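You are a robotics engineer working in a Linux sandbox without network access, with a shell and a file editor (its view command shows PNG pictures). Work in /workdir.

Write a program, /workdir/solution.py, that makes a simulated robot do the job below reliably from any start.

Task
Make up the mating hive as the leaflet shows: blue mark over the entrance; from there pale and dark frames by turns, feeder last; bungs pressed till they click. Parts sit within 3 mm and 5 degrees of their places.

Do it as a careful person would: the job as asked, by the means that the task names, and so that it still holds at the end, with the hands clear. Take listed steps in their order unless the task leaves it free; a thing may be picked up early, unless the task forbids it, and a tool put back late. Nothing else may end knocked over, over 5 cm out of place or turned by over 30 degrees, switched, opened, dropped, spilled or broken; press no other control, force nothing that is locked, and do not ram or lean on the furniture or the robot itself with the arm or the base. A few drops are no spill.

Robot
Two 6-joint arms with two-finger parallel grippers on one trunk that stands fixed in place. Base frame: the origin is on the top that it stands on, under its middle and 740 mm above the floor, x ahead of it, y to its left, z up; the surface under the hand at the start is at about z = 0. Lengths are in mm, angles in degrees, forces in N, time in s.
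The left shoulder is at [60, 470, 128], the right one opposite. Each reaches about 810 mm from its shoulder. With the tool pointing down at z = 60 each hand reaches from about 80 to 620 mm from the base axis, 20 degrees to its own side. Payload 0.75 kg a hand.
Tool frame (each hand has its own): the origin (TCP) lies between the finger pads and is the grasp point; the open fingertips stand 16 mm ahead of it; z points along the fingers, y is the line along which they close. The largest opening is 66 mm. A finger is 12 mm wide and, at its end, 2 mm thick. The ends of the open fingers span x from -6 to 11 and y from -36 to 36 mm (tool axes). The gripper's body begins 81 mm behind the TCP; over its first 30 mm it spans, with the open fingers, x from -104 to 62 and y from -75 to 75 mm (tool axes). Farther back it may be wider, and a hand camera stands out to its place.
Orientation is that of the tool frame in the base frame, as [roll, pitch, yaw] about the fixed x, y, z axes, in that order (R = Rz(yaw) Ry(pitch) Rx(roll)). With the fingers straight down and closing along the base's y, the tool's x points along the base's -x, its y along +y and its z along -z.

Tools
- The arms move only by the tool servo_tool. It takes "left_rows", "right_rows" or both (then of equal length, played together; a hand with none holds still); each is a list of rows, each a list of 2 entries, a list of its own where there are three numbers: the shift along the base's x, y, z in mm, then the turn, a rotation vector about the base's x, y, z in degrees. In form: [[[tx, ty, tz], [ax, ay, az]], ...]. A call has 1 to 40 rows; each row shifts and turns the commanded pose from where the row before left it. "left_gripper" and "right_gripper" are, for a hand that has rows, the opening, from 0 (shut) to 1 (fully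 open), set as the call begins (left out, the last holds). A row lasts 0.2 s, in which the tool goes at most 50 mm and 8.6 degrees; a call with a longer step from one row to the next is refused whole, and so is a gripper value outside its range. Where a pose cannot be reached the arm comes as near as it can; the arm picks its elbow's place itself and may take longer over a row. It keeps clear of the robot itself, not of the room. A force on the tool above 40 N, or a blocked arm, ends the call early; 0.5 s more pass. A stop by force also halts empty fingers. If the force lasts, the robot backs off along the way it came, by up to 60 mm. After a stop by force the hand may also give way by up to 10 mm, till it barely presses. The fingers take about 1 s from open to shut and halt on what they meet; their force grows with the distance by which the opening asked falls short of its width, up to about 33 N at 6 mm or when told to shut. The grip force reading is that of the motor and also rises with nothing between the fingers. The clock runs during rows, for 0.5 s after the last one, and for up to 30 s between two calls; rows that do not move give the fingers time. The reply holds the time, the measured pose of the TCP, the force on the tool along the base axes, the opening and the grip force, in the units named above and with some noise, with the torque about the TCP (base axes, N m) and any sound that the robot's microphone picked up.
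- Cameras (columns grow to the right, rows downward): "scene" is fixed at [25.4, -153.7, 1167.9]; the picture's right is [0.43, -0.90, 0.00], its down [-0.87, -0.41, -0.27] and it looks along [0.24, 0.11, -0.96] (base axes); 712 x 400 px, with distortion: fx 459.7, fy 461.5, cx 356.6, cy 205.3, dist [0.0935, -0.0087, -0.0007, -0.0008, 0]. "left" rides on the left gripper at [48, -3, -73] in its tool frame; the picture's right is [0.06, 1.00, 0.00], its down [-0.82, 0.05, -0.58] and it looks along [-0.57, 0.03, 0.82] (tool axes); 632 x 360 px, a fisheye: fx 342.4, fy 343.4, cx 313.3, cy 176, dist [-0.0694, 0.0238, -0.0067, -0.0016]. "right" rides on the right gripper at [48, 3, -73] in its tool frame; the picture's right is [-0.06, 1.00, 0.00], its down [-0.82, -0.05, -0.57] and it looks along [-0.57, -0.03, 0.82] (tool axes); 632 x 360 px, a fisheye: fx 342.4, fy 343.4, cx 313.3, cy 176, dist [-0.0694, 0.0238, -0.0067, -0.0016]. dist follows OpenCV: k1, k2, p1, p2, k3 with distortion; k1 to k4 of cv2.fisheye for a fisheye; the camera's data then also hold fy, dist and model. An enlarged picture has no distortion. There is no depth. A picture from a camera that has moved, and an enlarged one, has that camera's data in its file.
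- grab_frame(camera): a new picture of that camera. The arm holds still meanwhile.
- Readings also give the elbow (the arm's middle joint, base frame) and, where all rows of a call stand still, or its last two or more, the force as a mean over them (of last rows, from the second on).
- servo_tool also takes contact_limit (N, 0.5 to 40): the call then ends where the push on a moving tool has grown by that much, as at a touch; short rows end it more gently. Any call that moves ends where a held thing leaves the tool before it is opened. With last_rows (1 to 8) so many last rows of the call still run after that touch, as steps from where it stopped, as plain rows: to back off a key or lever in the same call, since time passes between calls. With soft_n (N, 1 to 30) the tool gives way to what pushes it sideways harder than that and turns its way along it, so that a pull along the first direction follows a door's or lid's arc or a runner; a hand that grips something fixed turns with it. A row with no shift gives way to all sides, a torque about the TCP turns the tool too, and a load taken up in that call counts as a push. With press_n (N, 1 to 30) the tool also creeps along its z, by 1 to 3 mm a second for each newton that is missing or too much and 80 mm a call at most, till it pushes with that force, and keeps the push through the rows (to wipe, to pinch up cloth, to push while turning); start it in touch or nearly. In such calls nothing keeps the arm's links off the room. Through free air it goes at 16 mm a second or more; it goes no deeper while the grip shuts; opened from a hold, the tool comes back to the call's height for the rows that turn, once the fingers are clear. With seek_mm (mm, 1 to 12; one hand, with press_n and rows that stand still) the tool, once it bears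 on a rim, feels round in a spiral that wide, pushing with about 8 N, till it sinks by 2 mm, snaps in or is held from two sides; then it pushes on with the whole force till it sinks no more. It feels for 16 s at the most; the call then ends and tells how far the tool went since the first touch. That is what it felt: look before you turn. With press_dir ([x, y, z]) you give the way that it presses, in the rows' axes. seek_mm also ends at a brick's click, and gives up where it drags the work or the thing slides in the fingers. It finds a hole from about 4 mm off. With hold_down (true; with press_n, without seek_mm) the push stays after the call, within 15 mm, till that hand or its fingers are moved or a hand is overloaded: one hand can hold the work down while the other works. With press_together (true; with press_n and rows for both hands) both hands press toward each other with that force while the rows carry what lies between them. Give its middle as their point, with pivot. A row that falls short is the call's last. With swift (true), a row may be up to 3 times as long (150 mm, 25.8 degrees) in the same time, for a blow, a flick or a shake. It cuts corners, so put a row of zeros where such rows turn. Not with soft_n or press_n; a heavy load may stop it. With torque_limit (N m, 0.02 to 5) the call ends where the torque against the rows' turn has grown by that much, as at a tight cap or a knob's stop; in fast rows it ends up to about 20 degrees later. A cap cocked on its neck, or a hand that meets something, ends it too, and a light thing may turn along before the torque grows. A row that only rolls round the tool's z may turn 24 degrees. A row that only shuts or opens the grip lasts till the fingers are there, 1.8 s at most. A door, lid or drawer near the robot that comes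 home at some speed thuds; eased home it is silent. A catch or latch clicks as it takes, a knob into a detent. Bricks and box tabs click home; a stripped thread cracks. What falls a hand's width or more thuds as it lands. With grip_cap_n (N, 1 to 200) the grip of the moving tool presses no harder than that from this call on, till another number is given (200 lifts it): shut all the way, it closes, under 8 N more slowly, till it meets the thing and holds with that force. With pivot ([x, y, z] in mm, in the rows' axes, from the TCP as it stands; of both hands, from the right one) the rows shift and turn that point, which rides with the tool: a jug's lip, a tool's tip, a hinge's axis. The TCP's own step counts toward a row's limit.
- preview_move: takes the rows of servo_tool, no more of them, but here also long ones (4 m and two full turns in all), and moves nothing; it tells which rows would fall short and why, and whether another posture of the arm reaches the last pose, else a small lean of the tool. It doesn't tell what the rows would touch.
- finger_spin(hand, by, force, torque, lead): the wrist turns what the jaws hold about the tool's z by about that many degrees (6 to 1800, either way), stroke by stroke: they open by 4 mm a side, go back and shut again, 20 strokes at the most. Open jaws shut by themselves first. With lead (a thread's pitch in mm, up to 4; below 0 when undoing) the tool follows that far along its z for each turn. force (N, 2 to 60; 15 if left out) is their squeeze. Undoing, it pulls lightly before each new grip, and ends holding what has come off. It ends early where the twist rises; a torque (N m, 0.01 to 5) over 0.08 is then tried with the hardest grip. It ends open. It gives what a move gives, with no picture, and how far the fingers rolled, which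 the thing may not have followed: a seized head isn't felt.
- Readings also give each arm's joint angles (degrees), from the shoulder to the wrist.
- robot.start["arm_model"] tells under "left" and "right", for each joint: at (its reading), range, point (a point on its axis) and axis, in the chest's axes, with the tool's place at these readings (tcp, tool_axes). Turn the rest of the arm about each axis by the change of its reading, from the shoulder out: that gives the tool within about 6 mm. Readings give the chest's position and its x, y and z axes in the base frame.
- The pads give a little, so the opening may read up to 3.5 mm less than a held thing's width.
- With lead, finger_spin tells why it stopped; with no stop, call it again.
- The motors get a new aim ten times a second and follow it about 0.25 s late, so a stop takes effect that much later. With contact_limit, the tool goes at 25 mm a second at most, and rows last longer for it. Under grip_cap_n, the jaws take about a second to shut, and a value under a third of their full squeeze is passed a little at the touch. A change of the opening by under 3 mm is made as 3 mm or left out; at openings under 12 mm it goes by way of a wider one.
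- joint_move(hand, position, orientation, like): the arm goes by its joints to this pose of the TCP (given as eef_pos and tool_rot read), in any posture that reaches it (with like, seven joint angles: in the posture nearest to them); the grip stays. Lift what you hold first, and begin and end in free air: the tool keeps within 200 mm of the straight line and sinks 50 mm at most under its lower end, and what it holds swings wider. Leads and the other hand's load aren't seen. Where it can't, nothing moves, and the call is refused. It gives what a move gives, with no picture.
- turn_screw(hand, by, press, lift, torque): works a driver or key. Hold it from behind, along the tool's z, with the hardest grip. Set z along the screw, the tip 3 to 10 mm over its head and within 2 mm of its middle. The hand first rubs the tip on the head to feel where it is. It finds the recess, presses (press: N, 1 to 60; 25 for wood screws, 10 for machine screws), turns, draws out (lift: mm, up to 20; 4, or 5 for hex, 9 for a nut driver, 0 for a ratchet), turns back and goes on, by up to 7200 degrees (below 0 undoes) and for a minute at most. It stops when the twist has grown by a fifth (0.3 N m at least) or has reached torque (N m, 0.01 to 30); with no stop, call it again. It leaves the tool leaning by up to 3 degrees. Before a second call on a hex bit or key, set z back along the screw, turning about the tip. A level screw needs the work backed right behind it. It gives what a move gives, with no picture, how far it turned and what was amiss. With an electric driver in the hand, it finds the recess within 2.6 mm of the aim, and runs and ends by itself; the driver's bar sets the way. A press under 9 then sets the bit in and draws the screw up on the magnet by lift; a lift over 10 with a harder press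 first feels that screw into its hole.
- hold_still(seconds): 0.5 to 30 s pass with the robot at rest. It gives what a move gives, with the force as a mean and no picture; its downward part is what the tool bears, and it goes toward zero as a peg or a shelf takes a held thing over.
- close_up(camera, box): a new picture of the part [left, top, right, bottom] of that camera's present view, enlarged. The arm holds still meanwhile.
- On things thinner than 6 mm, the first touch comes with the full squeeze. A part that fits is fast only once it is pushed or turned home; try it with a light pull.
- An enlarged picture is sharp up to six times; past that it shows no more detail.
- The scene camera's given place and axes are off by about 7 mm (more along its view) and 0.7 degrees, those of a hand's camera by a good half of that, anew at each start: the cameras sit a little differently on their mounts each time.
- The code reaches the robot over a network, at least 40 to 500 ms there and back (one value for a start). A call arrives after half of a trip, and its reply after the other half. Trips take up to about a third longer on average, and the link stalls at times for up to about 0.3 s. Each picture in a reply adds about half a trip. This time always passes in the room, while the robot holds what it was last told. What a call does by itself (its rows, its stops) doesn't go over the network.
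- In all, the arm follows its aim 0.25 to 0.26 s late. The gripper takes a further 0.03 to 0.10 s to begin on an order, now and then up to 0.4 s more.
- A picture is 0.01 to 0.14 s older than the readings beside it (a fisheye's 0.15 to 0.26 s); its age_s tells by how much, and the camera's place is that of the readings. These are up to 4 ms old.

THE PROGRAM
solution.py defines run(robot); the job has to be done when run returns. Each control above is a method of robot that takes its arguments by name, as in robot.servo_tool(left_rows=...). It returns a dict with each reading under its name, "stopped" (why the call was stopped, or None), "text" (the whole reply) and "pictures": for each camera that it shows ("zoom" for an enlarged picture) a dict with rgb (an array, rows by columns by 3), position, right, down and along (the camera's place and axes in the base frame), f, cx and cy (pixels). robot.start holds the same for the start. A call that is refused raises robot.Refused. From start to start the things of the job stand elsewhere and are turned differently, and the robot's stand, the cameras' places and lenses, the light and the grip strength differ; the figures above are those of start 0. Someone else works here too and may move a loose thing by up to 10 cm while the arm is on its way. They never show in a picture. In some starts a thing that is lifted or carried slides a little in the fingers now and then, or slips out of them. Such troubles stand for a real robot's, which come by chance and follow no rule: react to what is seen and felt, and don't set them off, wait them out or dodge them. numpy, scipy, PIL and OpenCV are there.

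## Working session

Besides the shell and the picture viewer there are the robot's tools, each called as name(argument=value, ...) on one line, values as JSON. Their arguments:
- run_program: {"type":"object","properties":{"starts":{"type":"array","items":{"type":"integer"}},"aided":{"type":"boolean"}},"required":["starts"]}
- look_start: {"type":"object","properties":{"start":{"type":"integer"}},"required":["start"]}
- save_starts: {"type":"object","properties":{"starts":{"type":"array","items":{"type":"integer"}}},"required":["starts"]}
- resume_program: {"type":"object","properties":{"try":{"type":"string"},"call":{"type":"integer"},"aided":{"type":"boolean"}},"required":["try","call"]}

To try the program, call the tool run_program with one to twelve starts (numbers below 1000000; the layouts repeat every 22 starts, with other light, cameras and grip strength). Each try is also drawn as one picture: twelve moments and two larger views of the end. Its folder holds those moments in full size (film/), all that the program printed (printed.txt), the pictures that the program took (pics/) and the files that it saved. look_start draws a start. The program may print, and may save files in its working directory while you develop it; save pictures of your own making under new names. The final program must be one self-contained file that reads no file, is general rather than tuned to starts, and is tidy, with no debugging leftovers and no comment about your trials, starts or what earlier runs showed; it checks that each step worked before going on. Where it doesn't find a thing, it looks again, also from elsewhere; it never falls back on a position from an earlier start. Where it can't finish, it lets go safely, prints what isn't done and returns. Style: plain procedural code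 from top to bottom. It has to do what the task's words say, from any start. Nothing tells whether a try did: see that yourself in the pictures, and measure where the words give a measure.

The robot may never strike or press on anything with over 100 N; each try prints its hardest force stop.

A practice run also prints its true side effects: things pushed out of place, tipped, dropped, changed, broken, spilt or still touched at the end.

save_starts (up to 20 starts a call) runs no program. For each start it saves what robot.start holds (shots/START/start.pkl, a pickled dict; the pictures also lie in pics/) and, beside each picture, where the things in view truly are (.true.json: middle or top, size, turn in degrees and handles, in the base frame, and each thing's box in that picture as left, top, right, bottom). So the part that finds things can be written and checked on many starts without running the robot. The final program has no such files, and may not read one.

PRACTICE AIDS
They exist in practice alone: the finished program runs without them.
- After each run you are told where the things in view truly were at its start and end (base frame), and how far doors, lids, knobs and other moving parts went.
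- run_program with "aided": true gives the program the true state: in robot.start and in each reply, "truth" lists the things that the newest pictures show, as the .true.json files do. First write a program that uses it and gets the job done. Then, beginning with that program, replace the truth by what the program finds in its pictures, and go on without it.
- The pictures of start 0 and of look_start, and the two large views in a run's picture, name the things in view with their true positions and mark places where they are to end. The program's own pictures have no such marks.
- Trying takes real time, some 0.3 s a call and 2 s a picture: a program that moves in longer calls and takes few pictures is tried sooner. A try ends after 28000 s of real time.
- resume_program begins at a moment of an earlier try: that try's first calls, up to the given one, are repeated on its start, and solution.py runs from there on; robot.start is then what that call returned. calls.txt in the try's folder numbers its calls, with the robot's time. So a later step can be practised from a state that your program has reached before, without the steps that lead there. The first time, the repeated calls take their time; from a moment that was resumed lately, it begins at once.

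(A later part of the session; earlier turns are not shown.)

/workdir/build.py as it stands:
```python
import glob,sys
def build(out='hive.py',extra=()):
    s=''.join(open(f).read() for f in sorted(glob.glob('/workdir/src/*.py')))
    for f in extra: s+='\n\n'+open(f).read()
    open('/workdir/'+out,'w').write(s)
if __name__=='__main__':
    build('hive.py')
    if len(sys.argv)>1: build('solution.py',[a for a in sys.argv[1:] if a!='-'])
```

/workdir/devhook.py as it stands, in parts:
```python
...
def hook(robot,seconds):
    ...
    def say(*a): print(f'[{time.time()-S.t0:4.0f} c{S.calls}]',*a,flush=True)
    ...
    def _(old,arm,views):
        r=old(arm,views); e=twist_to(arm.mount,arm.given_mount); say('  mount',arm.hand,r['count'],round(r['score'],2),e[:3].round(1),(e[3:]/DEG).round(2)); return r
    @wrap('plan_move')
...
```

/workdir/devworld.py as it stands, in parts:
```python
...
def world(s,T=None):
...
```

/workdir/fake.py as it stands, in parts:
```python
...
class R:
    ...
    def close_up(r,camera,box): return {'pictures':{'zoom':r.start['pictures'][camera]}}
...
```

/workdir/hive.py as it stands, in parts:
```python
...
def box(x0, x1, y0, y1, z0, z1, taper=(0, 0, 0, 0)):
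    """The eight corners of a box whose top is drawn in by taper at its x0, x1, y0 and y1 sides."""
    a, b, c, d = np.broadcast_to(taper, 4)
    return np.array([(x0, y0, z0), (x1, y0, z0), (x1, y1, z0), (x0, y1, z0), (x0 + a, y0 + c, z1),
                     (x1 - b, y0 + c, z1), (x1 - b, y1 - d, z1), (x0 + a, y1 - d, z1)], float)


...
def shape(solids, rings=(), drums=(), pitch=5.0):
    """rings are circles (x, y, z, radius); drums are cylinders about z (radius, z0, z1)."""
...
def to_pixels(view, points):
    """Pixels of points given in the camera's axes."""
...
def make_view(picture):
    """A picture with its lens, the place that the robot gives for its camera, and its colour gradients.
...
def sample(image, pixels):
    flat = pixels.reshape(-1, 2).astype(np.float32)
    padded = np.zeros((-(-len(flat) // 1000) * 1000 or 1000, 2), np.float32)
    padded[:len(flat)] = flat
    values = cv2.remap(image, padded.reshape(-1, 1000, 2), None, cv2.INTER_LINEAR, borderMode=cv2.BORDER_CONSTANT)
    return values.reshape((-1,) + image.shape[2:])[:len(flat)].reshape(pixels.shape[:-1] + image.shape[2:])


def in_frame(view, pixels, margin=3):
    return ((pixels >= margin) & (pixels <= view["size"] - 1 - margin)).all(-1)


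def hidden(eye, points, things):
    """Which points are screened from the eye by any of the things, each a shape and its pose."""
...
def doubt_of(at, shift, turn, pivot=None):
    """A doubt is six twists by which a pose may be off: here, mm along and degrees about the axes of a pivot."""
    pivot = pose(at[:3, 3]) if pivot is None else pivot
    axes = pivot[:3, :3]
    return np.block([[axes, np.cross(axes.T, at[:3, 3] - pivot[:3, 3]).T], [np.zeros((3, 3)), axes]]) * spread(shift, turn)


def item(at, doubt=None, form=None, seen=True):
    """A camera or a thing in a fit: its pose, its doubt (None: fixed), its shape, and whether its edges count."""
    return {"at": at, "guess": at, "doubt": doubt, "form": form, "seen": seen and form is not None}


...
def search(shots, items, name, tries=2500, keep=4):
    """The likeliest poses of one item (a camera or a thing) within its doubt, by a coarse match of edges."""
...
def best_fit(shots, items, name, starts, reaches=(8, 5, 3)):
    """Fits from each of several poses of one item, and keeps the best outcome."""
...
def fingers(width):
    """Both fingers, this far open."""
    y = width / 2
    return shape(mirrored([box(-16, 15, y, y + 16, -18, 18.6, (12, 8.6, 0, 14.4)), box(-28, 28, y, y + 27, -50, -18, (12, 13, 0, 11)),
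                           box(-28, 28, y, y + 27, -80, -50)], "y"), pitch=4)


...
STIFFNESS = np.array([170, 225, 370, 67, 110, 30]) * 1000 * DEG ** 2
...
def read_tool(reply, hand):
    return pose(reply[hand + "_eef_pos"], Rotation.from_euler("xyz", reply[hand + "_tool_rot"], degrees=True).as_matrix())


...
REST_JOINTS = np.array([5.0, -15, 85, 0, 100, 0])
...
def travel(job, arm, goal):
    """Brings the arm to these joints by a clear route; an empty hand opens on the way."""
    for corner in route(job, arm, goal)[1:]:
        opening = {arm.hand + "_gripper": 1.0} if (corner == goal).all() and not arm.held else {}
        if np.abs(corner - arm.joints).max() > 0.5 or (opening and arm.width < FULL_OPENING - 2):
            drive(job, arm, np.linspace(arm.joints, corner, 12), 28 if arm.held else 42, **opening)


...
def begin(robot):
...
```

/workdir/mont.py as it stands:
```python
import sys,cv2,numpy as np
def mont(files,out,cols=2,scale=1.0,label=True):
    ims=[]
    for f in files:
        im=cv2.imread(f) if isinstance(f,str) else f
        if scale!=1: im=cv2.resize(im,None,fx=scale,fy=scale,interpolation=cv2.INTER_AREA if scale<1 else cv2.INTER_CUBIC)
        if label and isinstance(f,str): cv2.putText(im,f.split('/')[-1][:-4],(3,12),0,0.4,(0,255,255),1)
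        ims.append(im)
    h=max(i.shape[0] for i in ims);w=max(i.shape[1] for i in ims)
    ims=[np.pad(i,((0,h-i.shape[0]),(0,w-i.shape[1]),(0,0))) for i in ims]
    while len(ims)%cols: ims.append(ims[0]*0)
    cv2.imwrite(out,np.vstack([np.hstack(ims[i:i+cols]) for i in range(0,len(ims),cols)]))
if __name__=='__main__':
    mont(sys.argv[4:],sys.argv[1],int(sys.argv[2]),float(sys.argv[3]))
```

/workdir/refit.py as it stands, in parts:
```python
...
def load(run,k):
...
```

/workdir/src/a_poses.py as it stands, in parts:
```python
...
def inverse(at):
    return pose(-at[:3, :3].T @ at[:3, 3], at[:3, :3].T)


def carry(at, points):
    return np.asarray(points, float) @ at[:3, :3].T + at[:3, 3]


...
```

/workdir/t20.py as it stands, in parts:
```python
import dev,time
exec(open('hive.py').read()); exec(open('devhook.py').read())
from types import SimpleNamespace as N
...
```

View /workdir/v/a.png

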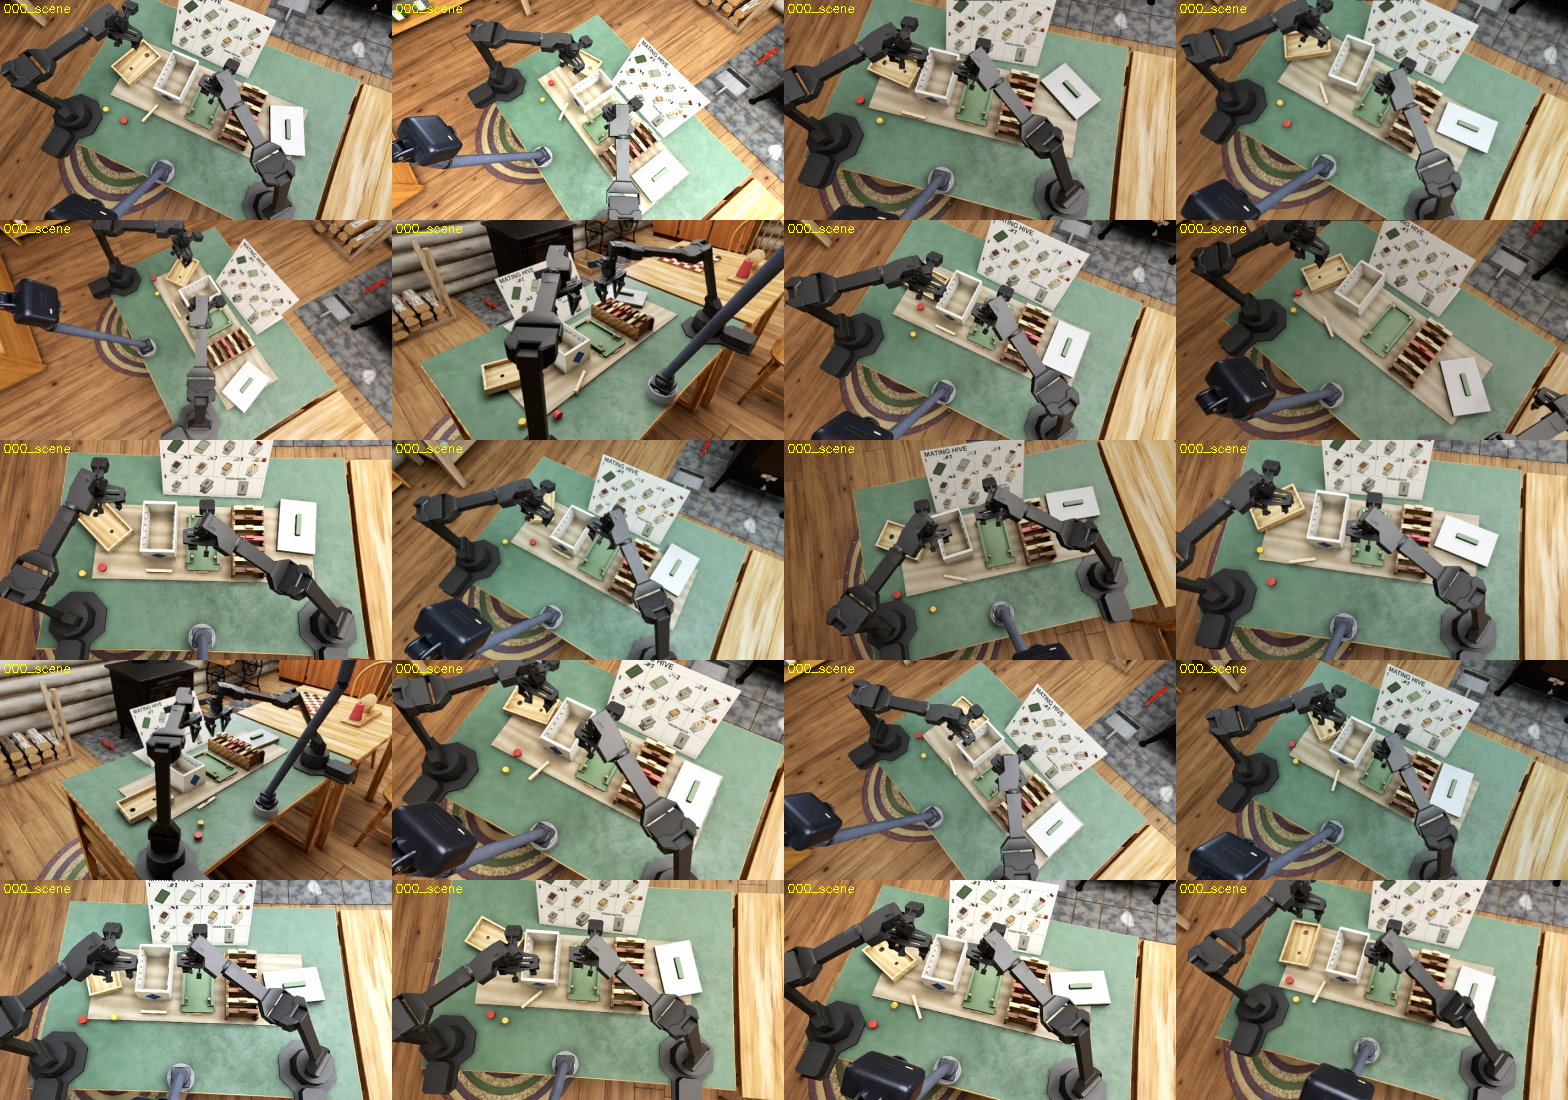

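```bash
cd /workdir
cat > x6.py <<'EOF'
def run(robot):
    S=hook(robot,200); import pickle
    job=begin(robot)
    for arm in job.arms.values(): travel(job,arm,REST_JOINTS-(40,0,0,0,0,0))
    lens=make_view(robot.start['pictures']['scene'])
    pixels=to_pixels(lens,carry(inverse(lens['given']),box(40,620,-620,620,0,110)))
    low,high=np.clip([pixels.min(0),pixels.max(0)],0,lens['size'])
    zoom=1.1*np.linalg.norm(lens['given'][:3,3]-(350,0,0))/lens['f']; tile=np.minimum(lens['size']/zoom,high-low)
    counts=np.ceil((high-low-12)/(tile-12)).astype(int); pics=[]
    for corner in product(*map(np.linspace,low,high-tile,counts)):
        pics.append(robot.close_up(camera='scene',box=[int(v) for v in np.r_[corner,corner+tile]])['pictures']['zoom'])
    pickle.dump(pics,open('tiles.pkl','wb'))
EOF
python3 - <<'EOF'
s=open('devhook.py').read()
s=s.replace("say('  mount',","0 and say('  mount',")
open('devhook.py','w').write(s)
EOF
python3 build.py devhook.py x6.py
```

```text
(no output)
```

run_program(starts=[1,4,5,10,12,18], aided=true)

```text
start 1: the program ran to its end; ended at 15 s after 16 calls; force stops 0; side effects: none; picture: runs/020_start1/film.png
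truly, at the start (base frame, mm): entrance block middle [222.0, 139.0, 15.0], turned -151.0 degrees; hive body middle [405.0, 125.0, 59.0], turned -90.0 degrees; pale wax frame middle [417.0, -225.0, 56.0], turned -90.0 degrees; dark comb frame middle [249.0, -225.0, 56.0], turned -90.0 degrees; pale wax frame middle [291.0, -225.0, 56.0], turned -90.0 degrees; dark comb frame middle [333.0, -225.0, 56.0], turned -90.0 degrees; pale wax frame middle [501.0, -225.0, 56.0], turned -90.0 degrees; dark comb frame middle [459.0, -225.0, 56.0], turned -90.0 degrees; frame feeder middle [375.0, -225.0, 56.0], turned -90.0 degrees; hive inner cover middle [476.0, 323.0, 23.0], turned -159.0 degrees; hive roof middle [405.0, -405.0, 32.0], turned -90.0 degrees; feed bung middle [264.0, 319.0, 20.0], turned -38.0 degrees; queen cell bung middle [170.0, 266.0, 11.0], turned -70.0 degrees; hive floor middle [374.0, -50.0, 28.0], turned -90.0 degrees; hive work board middle [375.0, -50.0, 40.0], turned -90.0 degrees; hive leaflet middle [652.0, -78.0, 133.0], turned -89.0 degrees
truly, at the end (base frame, mm): entrance block middle [222.0, 139.0, 15.0], turned -151.0 degrees; hive body middle [405.0, 125.0, 59.0], turned -90.0 degrees; pale wax frame middle [417.0, -225.0, 56.0], turned -90.0 degrees; dark comb frame middle [249.0, -225.0, 56.0], turned -90.0 degrees; pale wax frame middle [291.0, -225.0, 56.0], turned -90.0 degrees; dark comb frame middle [333.0, -225.0, 56.0], turned -90.0 degrees; pale wax frame middle [501.0, -225.0, 56.0], turned -90.0 degrees; dark comb frame middle [459.0, -225.0, 56.0], turned -90.0 degrees; frame feeder middle [375.0, -225.0, 56.0], turned -90.0 degrees; hive inner cover middle [476.0, 323.0, 23.0], turned -159.0 degrees; hive roof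 middle [405.0, -405.0, 32.0], turned -90.0 degrees; feed bung middle [264.0, 319.0, 20.0], turned -38.0 degrees; queen cell bung middle [170.0, 266.0, 11.0], turned -70.0 degrees

start 4: the program ran to its end; ended at 15 s after 16 calls; force stops 0; side effects: none; picture: runs/020_start4/film.png
truly, at the start (base frame, mm): entrance block middle [250.0, 125.0, 16.0], turned -90.0 degrees; hive body middle [405.0, 125.0, 59.0], turned -90.0 degrees; pale wax frame middle [417.0, -225.0, 56.0], turned -90.0 degrees; dark comb frame middle [249.0, -225.0, 56.0], turned -90.0 degrees; pale wax frame middle [291.0, -225.0, 56.0], turned -90.0 degrees; dark comb frame middle [333.0, -225.0, 56.0], turned -90.0 degrees; pale wax frame middle [501.0, -225.0, 56.0], turned -90.0 degrees; dark comb frame middle [459.0, -225.0, 56.0], turned -90.0 degrees; frame feeder middle [375.0, -225.0, 56.0], turned -90.0 degrees; hive inner cover middle [408.0, 336.0, 27.0], turned -56.0 degrees; hive roof middle [362.0, -434.0, 32.0], turned 108.0 degrees; feed bung middle [228.0, 382.0, 20.0], turned 142.0 degrees; queen cell bung middle [200.0, 281.0, 11.0], turned -95.0 degrees; hive floor middle [374.0, -50.0, 28.0], turned -90.0 degrees; hive work board middle [375.0, -50.0, 40.0], turned -90.0 degrees; hive leaflet middle [667.0, -17.0, 133.0], turned -87.0 degrees
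truly, at the end (base frame, mm): entrance block middle [250.0, 125.0, 16.0], turned -90.0 degrees; hive body middle [405.0, 125.0, 59.0], turned -90.0 degrees; pale wax frame middle [417.0, -225.0, 56.0], turned -90.0 degrees; dark comb frame middle [249.0, -225.0, 56.0], turned -90.0 degrees; pale wax frame middle [291.0, -225.0, 56.0], turned -90.0 degrees; dark comb frame middle [333.0, -225.0, 56.0], turned -90.0 degrees; pale wax frame middle [501.0, -225.0, 56.0], turned -90.0 degrees; dark comb frame middle [459.0, -225.0, 56.0], turned -90.0 degrees; frame feeder middle [375.0, -225.0, 56.0], turned -90.0 degrees; hive inner cover middle [408.0, 336.0, 27.0], turned -56.0 degrees; hive roof middle [362.0, -434.0, 32.0], turned 108.0 degrees; feed bung middle [228.0, 382.0, 20.0], turned 142.0 degrees; queen cell bung middle [200.0, 281.0, 11.0], turned -95.0 degrees

start 5: the program ran to its end; ended at 18 s after 13 calls; force stops 0; side effects: none; picture: runs/020_start5/film.png
truly, at the start (base frame, mm): entrance block middle [235.0, 180.0, 16.0], turned 118.0 degrees; hive body middle [405.0, 125.0, 59.0], turned -90.0 degrees; pale wax frame middle [417.0, -225.0, 56.0], turned -90.0 degrees; dark comb frame middle [249.0, -225.0, 56.0], turned -90.0 degrees; pale wax frame middle [291.0, -225.0, 56.0], turned -90.0 degrees; dark comb frame middle [333.0, -225.0, 56.0], turned -90.0 degrees; pale wax frame middle [501.0, -225.0, 56.0], turned -90.0 degrees; dark comb frame middle [459.0, -225.0, 56.0], turned -90.0 degrees; frame feeder middle [375.0, -225.0, 56.0], turned -90.0 degrees; hive inner cover middle [446.0, 335.0, 27.0], turned 159.0 degrees; hive roof middle [503.0, -419.0, 32.0], turned -66.0 degrees; feed bung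 middle [187.0, 329.0, 16.0], turned 91.0 degrees; queen cell bung middle [245.0, 425.0, 11.0], turned -152.0 degrees; hive floor middle [374.0, -50.0, 28.0], turned -90.0 degrees; hive work board middle [375.0, -50.0, 40.0], turned -90.0 degrees; hive leaflet middle [675.0, -14.0, 133.0], turned -88.0 degrees
truly, at the end (base frame, mm): entrance block middle [235.0, 180.0, 16.0], turned 118.0 degrees; hive body middle [405.0, 125.0, 59.0], turned -90.0 degrees; pale wax frame middle [417.0, -225.0, 56.0], turned -90.0 degrees; dark comb frame middle [249.0, -225.0, 56.0], turned -90.0 degrees; pale wax frame middle [291.0, -225.0, 56.0], turned -90.0 degrees; dark comb frame middle [333.0, -225.0, 56.0], turned -90.0 degrees; pale wax frame middle [501.0, -225.0, 56.0], turned -90.0 degrees; dark comb frame middle [459.0, -225.0, 56.0], turned -90.0 degrees; frame feeder middle [375.0, -225.0, 56.0], turned -90.0 degrees; hive inner cover middle [446.0, 335.0, 27.0], turned 159.0 degrees; hive roof middle [503.0, -419.0, 32.0], turned -66.0 degrees; feed bung middle [187.0, 329.0, 16.0], turned 91.0 degrees; queen cell bung middle [245.0, 425.0, 11.0], turned -152.0 degrees

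start 10: the program crashed; ended at 1 s after 2 calls; force stops 0; side effects: none; picture: runs/020_start10/film.png
truly, at the start (base frame, mm): entrance block middle [196.0, 163.0, 16.0], turned -113.0 degrees; hive body middle [374.0, 136.0, 59.0], turned 95.0 degrees; pale wax frame middle [367.0, -225.0, 56.0], turned -90.0 degrees; dark comb frame middle [199.0, -225.0, 56.0], turned -90.0 degrees; pale wax frame middle [241.0, -225.0, 56.0], turned -90.0 degrees; dark comb frame middle [283.0, -225.0, 56.0], turned -90.0 degrees; pale wax frame middle [451.0, -225.0, 56.0], turned -90.0 degrees; dark comb frame middle [409.0, -225.0, 56.0], turned -90.0 degrees; frame feeder middle [325.0, -225.0, 56.0], turned -90.0 degrees; hive inner cover middle [416.0, 360.0, 23.0], turned -33.0 degrees; hive roof middle [410.0, -438.0, 32.0], turned 176.0 degrees; feed bung middle [182.0, 424.0, 11.0], turned 53.0 degrees; queen cell bung middle [85.0, 284.0, 11.0], turned 28.0 degrees; hive floor middle [324.0, -50.0, 28.0], turned -90.0 degrees; hive work board middle [325.0, -50.0, 40.0], turned -90.0 degrees; hive leaflet middle [611.0, -26.0, 133.0], turned -93.0 degrees
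truly, at the end (base frame, mm): entrance block middle [196.0, 163.0, 16.0], turned -113.0 degrees; hive body middle [374.0, 136.0, 59.0], turned 95.0 degrees; pale wax frame middle [367.0, -225.0, 56.0], turned -90.0 degrees; dark comb frame middle [199.0, -225.0, 56.0], turned -90.0 degrees; pale wax frame middle [241.0, -225.0, 56.0], turned -90.0 degrees; dark comb frame middle [283.0, -225.0, 56.0], turned -90.0 degrees; pale wax frame middle [451.0, -225.0, 56.0], turned -90.0 degrees; dark comb frame middle [409.0, -225.0, 56.0], turned -90.0 degrees; frame feeder middle [325.0, -225.0, 56.0], turned -90.0 degrees; hive inner cover middle [416.0, 360.0, 23.0], turned -33.0 degrees; hive roof middle [410.0, -438.0, 32.0], turned 176.0 degrees; feed bung middle [182.0, 424.0, 11.0], turned 53.0 degrees; queen cell bung middle [85.0, 284.0, 11.0], turned 28.0 degrees; hive floor middle [324.0, -50.0, 28.0], turned -90.0 degrees; hive work board middle [325.0, -50.0, 40.0], turned -90.0 degrees; hive leaflet middle [611.0, -26.0, 133.0], turned -93.0 degrees
Traceback (most recent call last):
  File "solution.py", line 1309, in run
    job=begin(robot)
  File "solution.py", line 1176, in begin
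    sync_order(job, arm, 30)
    ~~~~~~~~~~^^^^^^^^^^^^^^
  File "solution.py", line 663, in sync_order
    take_readings(job, job.robot.joint_move(hand=arm.hand, position=list(at[:3, 3]), orientation=list(angles), like=list(np.insert(arm.joints, 2, 0))))
                       ~~~~~~~~~~~~~~~~~~~~^^^^^^^^^^^^^^^^^^^^^^^^^^^^^^^^^^^^^^^^^^^^^^^^^^^^^^^^^^^^^^^^^^^^^^^^^^^^^^^^^^^^^^^^^^^^^^^^^^^^^^^^^^^
  File "solution.py", line 1215, in f
    S.calls+=1; r=old(**k); S.last=r
                  ~~~^^^^^
Refused: it found no way there; nothing moved

start 12: the program ran to its end; ended at 15 s after 13 calls; force stops 0; side effects: none; picture: runs/020_start12/film.png
truly, at the start (base frame, mm): entrance block middle [194.0, 153.0, 6.0], turned -87.0 degrees; hive body middle [405.0, 125.0, 59.0], turned -90.0 degrees; pale wax frame middle [417.0, -225.0, 56.0], turned -90.0 degrees; dark comb frame middle [249.0, -225.0, 56.0], turned -90.0 degrees; pale wax frame middle [291.0, -225.0, 56.0], turned -90.0 degrees; dark comb frame middle [333.0, -225.0, 56.0], turned -90.0 degrees; pale wax frame middle [501.0, -225.0, 56.0], turned -90.0 degrees; dark comb frame middle [459.0, -225.0, 56.0], turned -90.0 degrees; frame feeder middle [375.0, -225.0, 56.0], turned -90.0 degrees; hive inner cover middle [357.0, 356.0, 22.0], turned -5.0 degrees; hive roof middle [396.0, -432.0, 32.0], turned -7.0 degrees; feed bung middle [75.0, 311.0, 11.0], turned -32.0 degrees; queen cell bung middle [116.0, 260.0, 11.0], turned 95.0 degrees; hive floor middle [374.0, -50.0, 28.0], turned -90.0 degrees; hive work board middle [375.0, -50.0, 40.0], turned -90.0 degrees; hive leaflet middle [682.0, -44.0, 133.0], turned -90.0 degrees
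truly, at the end (base frame, mm): entrance block middle [194.0, 153.0, 6.0], turned -87.0 degrees; hive body middle [405.0, 125.0, 59.0], turned -90.0 degrees; pale wax frame middle [417.0, -225.0, 56.0], turned -90.0 degrees; dark comb frame middle [249.0, -225.0, 56.0], turned -90.0 degrees; pale wax frame middle [291.0, -225.0, 56.0], turned -90.0 degrees; dark comb frame middle [333.0, -225.0, 56.0], turned -90.0 degrees; pale wax frame middle [501.0, -225.0, 56.0], turned -90.0 degrees; dark comb frame middle [459.0, -225.0, 56.0], turned -90.0 degrees; frame feeder middle [375.0, -225.0, 56.0], turned -90.0 degrees; hive inner cover middle [357.0, 356.0, 22.0], turned -5.0 degrees; hive roof middle [396.0, -432.0, 32.0], turned -7.0 degrees; feed bung middle [75.0, 311.0, 11.0], turned -32.0 degrees; queen cell bung middle [116.0, 260.0, 11.0], turned 95.0 degrees

start 18: the program ran to its end; ended at 16 s after 13 calls; force stops 0; side effects: none; picture: runs/020_start18/film.png
truly, at the start (base frame, mm): entrance block middle [212.0, 194.0, 15.0], turned -145.0 degrees; hive body middle [405.0, 125.0, 59.0], turned -90.0 degrees; pale wax frame middle [417.0, -225.0, 56.0], turned -90.0 degrees; dark comb frame middle [249.0, -225.0, 56.0], turned -90.0 degrees; pale wax frame middle [291.0, -225.0, 56.0], turned -90.0 degrees; dark comb frame middle [333.0, -225.0, 56.0], turned -90.0 degrees; pale wax frame middle [501.0, -225.0, 56.0], turned -90.0 degrees; dark comb frame middle [459.0, -225.0, 56.0], turned -90.0 degrees; frame feeder middle [375.0, -225.0, 56.0], turned -90.0 degrees; hive inner cover middle [397.0, 375.0, 22.0], turned -30.0 degrees; hive roof middle [450.0, -429.0, 32.0], turned 16.0 degrees; feed bung middle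 [102.0, 335.0, 11.0], turned 24.0 degrees; queen cell bung middle [199.0, 284.0, 12.0], turned -84.0 degrees; hive floor middle [374.0, -50.0, 28.0], turned -90.0 degrees; hive work board middle [375.0, -50.0, 40.0], turned -90.0 degrees; hive leaflet middle [665.0, -38.0, 133.0], turned -88.0 degrees
truly, at the end (base frame, mm): entrance block middle [212.0, 194.0, 15.0], turned -145.0 degrees; hive body middle [405.0, 125.0, 59.0], turned -90.0 degrees; pale wax frame middle [417.0, -225.0, 56.0], turned -90.0 degrees; dark comb frame middle [249.0, -225.0, 56.0], turned -90.0 degrees; pale wax frame middle [291.0, -225.0, 56.0], turned -90.0 degrees; dark comb frame middle [333.0, -225.0, 56.0], turned -90.0 degrees; pale wax frame middle [501.0, -225.0, 56.0], turned -90.0 degrees; dark comb frame middle [459.0, -225.0, 56.0], turned -90.0 degrees; frame feeder middle [375.0, -225.0, 56.0], turned -90.0 degrees; hive inner cover middle [397.0, 375.0, 22.0], turned -30.0 degrees; hive roof middle [450.0, -429.0, 32.0], turned 16.0 degrees; feed bung middle [102.0, 335.0, 11.0], turned 24.0 degrees; queen cell bung middle [199.0, 284.0, 12.0], turned -84.0 degrees
```

```bash
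cd /workdir; cat > src/i_survey.py <<'EOF'


# ---------------------------------------------------------------------------
# Finding the things.
# ---------------------------------------------------------------------------

WORK_AREA = box(30, 630, -630, 630, 0, 110)


def stitched(pictures):
    """One picture from several enlargements of the same camera's view."""
    f = pictures[0]["f"]
    corners = np.array([[(np.array(corner) - (p["cx"], p["cy"])) * f / p["f"] for corner in ((0, 0), p["rgb"].shape[1::-1])] for p in pictures])
    centre, size = -corners.min((0, 1)), np.ptp(corners, axis=(0, 1)).astype(int)
    total = 0
    for picture in pictures:
        scale = f / picture["f"]
        inside = cv2.distanceTransform(np.pad(np.ones(np.subtract(picture["rgb"].shape[:2], 2), np.uint8), 1), cv2.DIST_L1, 3)[..., None]
        warp = np.c_[scale * np.eye(2), centre - scale * np.array([picture["cx"], picture["cy"]])]
        total = total + cv2.warpAffine(np.dstack([picture["rgb"] * inside, inside]), warp, tuple(size))
    return dict(pictures[0], rgb=total[..., :3] / np.maximum(total[..., 3:], 1e-6), cx=centre[0], cy=centre[1])
EOF
python3 build.py; cat > t21.py <<'EOF'
import pickle,dev
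from hive import *
ims=[]
for s in (1,4,5,12,18):
    pics=pickle.load(open(f'runs/020_start{s}/tiles.pkl','rb')); p=stitched(pics); print(s,len(pics),[q['rgb'].shape[:2] for q in pics[:2]],[round(q['f']) for q in pics],p['rgb'].shape,{k:v for k,v in pics[0].items() if k in('fy','model','dist')})
    cv2.imwrite(f'v/mos{s}.png',p['rgb'][...,::-1])
EOF
python3 t21.py; python3 mont.py v/a.png 2 0.5 v/mos4.png v/mos18.png v/mos5.png v/mos12.png
```

```text
1 12 [(398, 712), (398, 712)] [1348, 1341, 1339, 1345, 1346, 1341, 1340, 1344, 1339, 1343, 1341, 1336] (1278, 1536, 3) {}
4 12 [(398, 712), (398, 712)] [1357, 1336, 1333, 1355, 1354, 1336, 1333, 1352, 1362, 1336, 1333, 1346] (1408, 1424, 3) {}
5 9 [(398, 712), (398, 712)] [1241, 1245, 1242, 1238, 1243, 1250, 1237, 1241, 1244] (860, 1600, 3) {}
12 9 [(398, 712), (398, 712)] [1619, 1603, 1610, 1619, 1603, 1620, 1619, 1603, 1611] (944, 1551, 3) {}
18 9 [(398, 712), (398, 712)] [1376, 1379, 1376, 1382, 1377, 1381, 1376, 1376, 1376] (974, 1642, 3) {}[ WARN:0@0.564] global loadsave.cpp:1063 imwrite_ Unsupported depth image for selected encoder is fallbacked to CV_8U.
```

View /workdir/v/a.png

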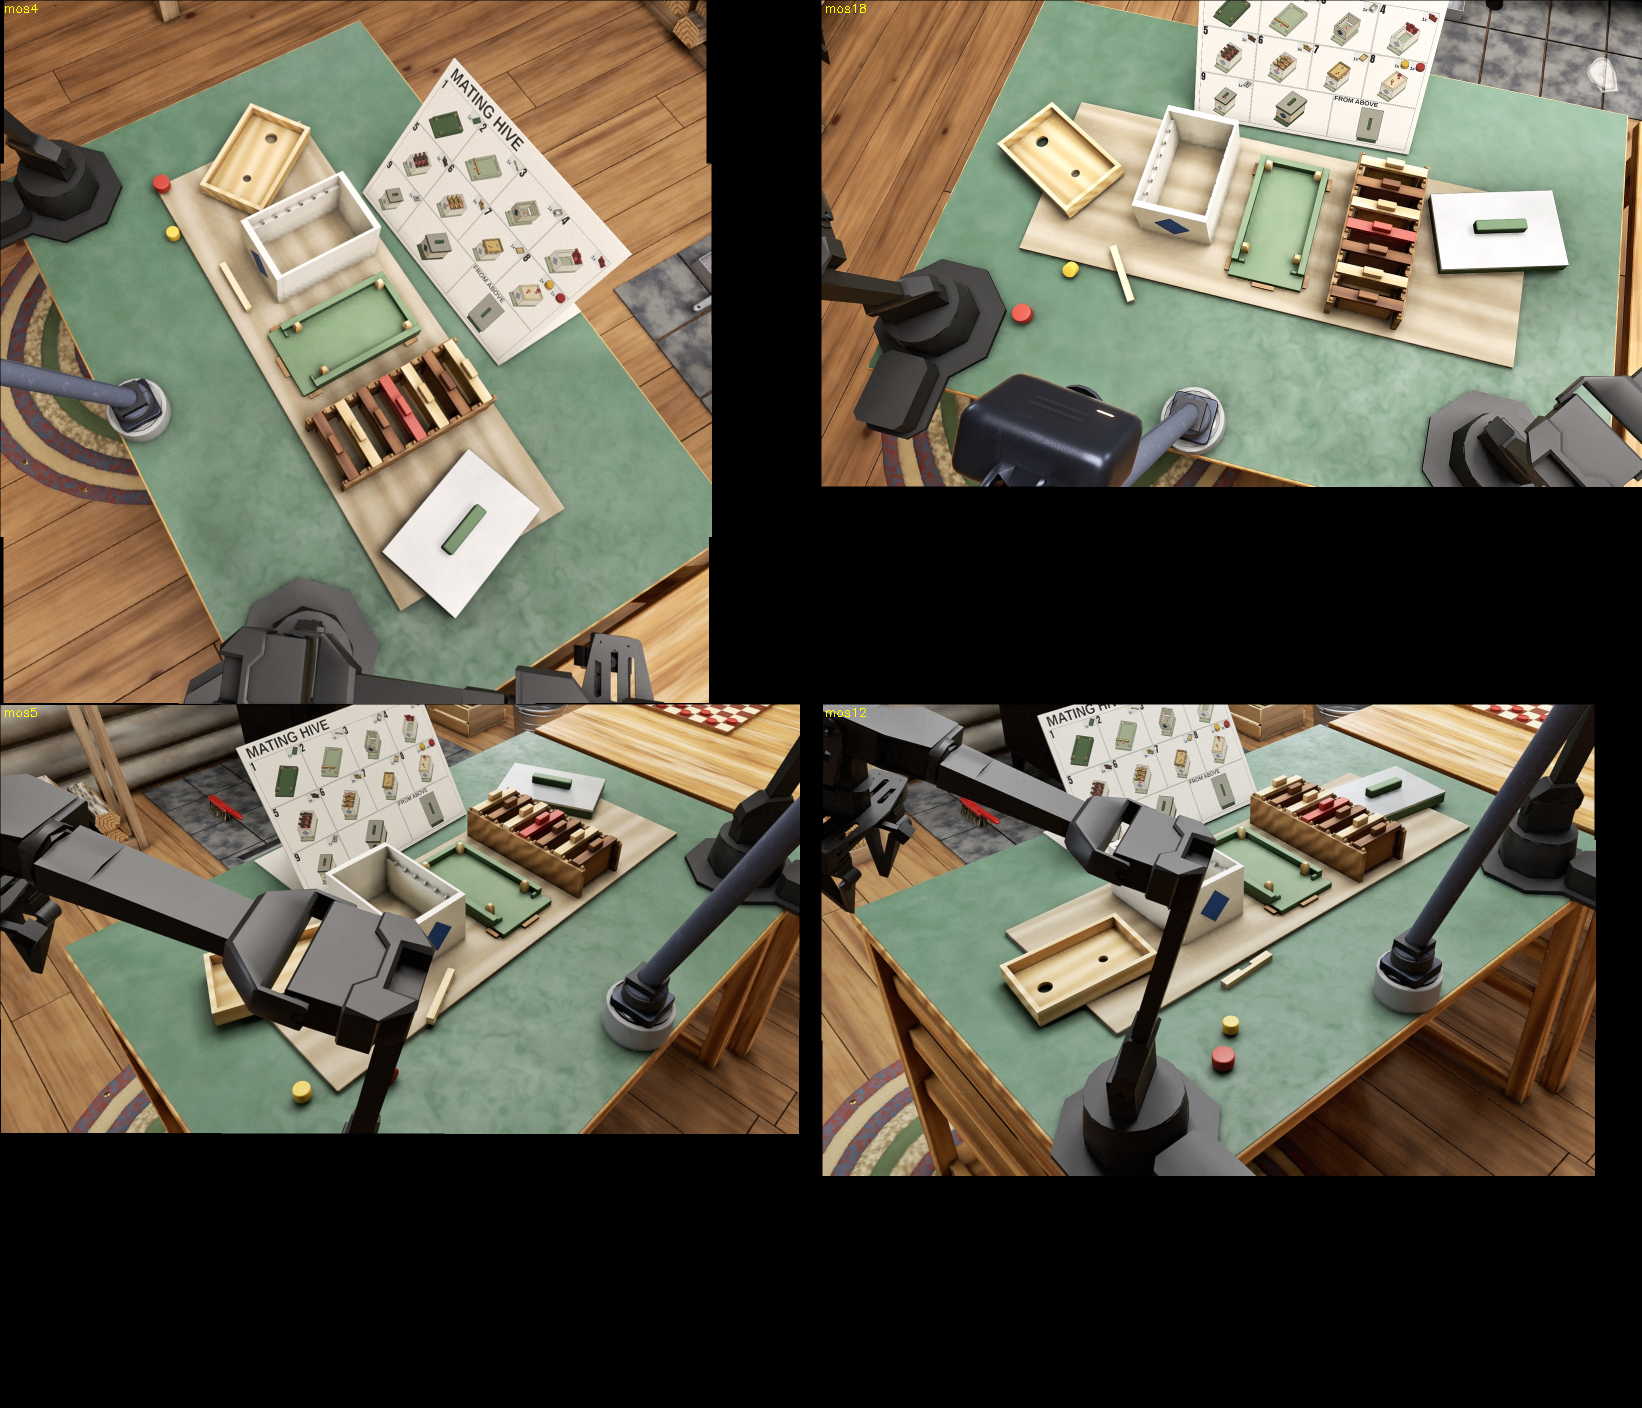

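```bash
cd /workdir; cat > t22.py <<'EOF'
# colour statistics on the saved starts, cameras fitted to the truth
import pickle,dev,devworld
from hive import *
from collections import defaultdict
P={'body':[(x,y,100) for x in(-97,97) for y in(-40,-20,0,20,40)],'roof':[(x,y,25) for x in(-80,0,80) for y in(-45,45)],'cover':[(x,y,35) for x in(-99,99) for y in(-40,0,40)]+[(x,y,35) for x in(-60,0,60) for y in(-61,61)],
 'block':[(0,y,14) for y in(-30,-15,0,15,30)],'big bung':[(x,y,22) for x in(-4,4) for y in(-4,4)],'small bung':[(x,y,22) for x in(-3,3) for y in(-3,3)],'floor':[(x,y,26) for x in(-60,0,60) for y in(-59,59)],
 'frame':[(0,y,69.5) for y in(-45,-35,35,45)]+[(0,0,85)],'board':[(x,y,9) for x in range(-150,151,30) for y in range(-430,431,30)]}
out=defaultdict(list)
for s in range(20):
    st=pickle.load(open(f'shots/{s}/start.pkl','rb')); W=devworld.world(s)
    for cam in('scene','left','right'):
        v=make_view(st['pictures'][cam]); items={n:item(t.at,None,t.form) for n,t in W.items()}
        items['c']=item(v['given'],doubt_of(v['given'],*((7,.7) if cam=='scene' else (15,3.5))))
        if cam!='scene': v['screens']=[(fingers(66),inverse(v['given'])@read_tool(st,cam))]
        best_fit([(v,'c')],items,'c',search([(v,'c')],items,'c',2500,2)); C=items['c']['at']
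        if items['c']['score']<.25: continue
        def col(n):
            p=carry(W[n].at,P.get(n,P['frame'])); l=carry(inverse(C),p); px=to_pixels(v,l)
            ok=(l[:,2]>0)&in_frame(v,px)&~hidden(C[:3,3],p+(0,0,1),[(t.form,t.at) for t in W.values()]+[(f,C@a) for f,a in v['screens']])
            c=sample(v['rgb'],px[ok]); c=c[c.sum(1)>200]; return np.median(c,0) if len(c)>=(25 if n=='board' else 3) else None
        b=col('board')
        if b is None: continue
        out['rawboard',cam=='scene'].append(b)
        for n in W:
            c=col(n)
            if c is not None: out[n.split(' frame')[0],cam=='scene'].append(c*np.array([215,195,165])/b)
for k in sorted(out):
    c=np.array(out[k]); t=c.sum(1); f=lambda x:np.percentile(x,(5,25,50,75,95)).round(2)
    print(k,len(c),'u',f((c[:,0]-c[:,1])/t),'v',f((c[:,1]-c[:,2])/t),'t',np.percentile(t,(5,50)).round())
EOF
timeout 570 python3 t22.py
```

```text
('big bung', False) 2 u [0.31 0.32 0.34 0.35 0.37] v [0.02 0.02 0.03 0.03 0.03] t [412. 454.]
('big bung', True) 19 u [0.29 0.32 0.34 0.35 0.37] v [0.02 0.03 0.03 0.04 0.04] t [388. 447.]
('block', False) 2 u [0.01 0.01 0.02 0.03 0.03] v [0.03 0.03 0.04 0.05 0.06] t [672. 685.]
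('block', True) 19 u [0.01 0.02 0.03 0.03 0.03] v [0.03 0.04 0.05 0.06 0.07] t [712. 805.]
('board', False) 35 u [0.03 0.03 0.03 0.03 0.03] v [0.05 0.05 0.05 0.05 0.05] t [575. 575.]
('board', True) 20 u [0.03 0.03 0.03 0.03 0.03] v [0.05 0.05 0.05 0.05 0.05] t [575. 575.]
('body', False) 30 u [-0.01  0.    0.    0.01  0.01] v [-0.02 -0.01 -0.01 -0.    0.01] t [724. 866.]
('body', True) 20 u [-0.    0.    0.    0.01  0.02] v [-0.01  0.01  0.01  0.02  0.03] t [745. 884.]
('cover', False) 17 u [-0.    0.02  0.02  0.03  0.07] v [0.02 0.03 0.05 0.05 0.1 ] t [495. 799.]
('cover', True) 20 u [0.02 0.03 0.03 0.04 0.05] v [0.04 0.06 0.07 0.08 0.09] t [600. 711.]
('dark', False) 27 u [0.08 0.1  0.1  0.11 0.12] v [0.06 0.06 0.07 0.08 0.08] t [449. 537.]
('dark', True) 60 u [0.   0.05 0.1  0.11 0.12] v [0.   0.04 0.06 0.08 0.1 ] t [409. 519.]
('feeder', False) 16 u [0.14 0.15 0.15 0.17 0.18] v [0.   0.01 0.01 0.02 0.02] t [557. 641.]
('feeder', True) 20 u [0.01 0.01 0.11 0.15 0.17] v [-0.01  0.01  0.02  0.03  0.03] t [521. 595.]
('floor', False) 32 u [-0.06 -0.05 -0.04 -0.04 -0.03] v [0.04 0.05 0.06 0.07 0.08] t [510. 568.]
('floor', True) 20 u [-0.05 -0.04 -0.03 -0.02 -0.02] v [0.03 0.06 0.07 0.08 0.09] t [487. 530.]
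('pale', False) 25 u [-0.    0.01  0.02  0.03  0.04] v [0.03 0.04 0.04 0.05 0.06] t [692. 773.]
('pale', True) 60 u [0.   0.01 0.02 0.03 0.03] v [0.01 0.03 0.05 0.06 0.08] t [524. 796.]
('rawboard', False) 35 u [0.02 0.03 0.03 0.04 0.05] v [0.05 0.06 0.06 0.07 0.08] t [377. 476.]
('rawboard', True) 20 u [0.01 0.02 0.03 0.03 0.04] v [0.03 0.04 0.04 0.06 0.06] t [416. 486.]
('roof', False) 13 u [-0.01 -0.    0.    0.01  0.01] v [-0.02 -0.01 -0.01 -0.    0.01] t [696. 815.]
('roof', True) 20 u [-0.    0.    0.    0.01  0.01] v [-0.01 -0.    0.    0.01  0.02] t [726. 880.]
('small bung', False) 1 u [0.03 0.03 0.03 0.03 0.03] v [0.21 0.21 0.21 0.21 0.21] t [754. 754.]
('small bung', True) 19 u [0.02 0.04 0.04 0.05 0.05] v [0.16 0.2  0.21 0.22 0.22] t [595. 680.]
```

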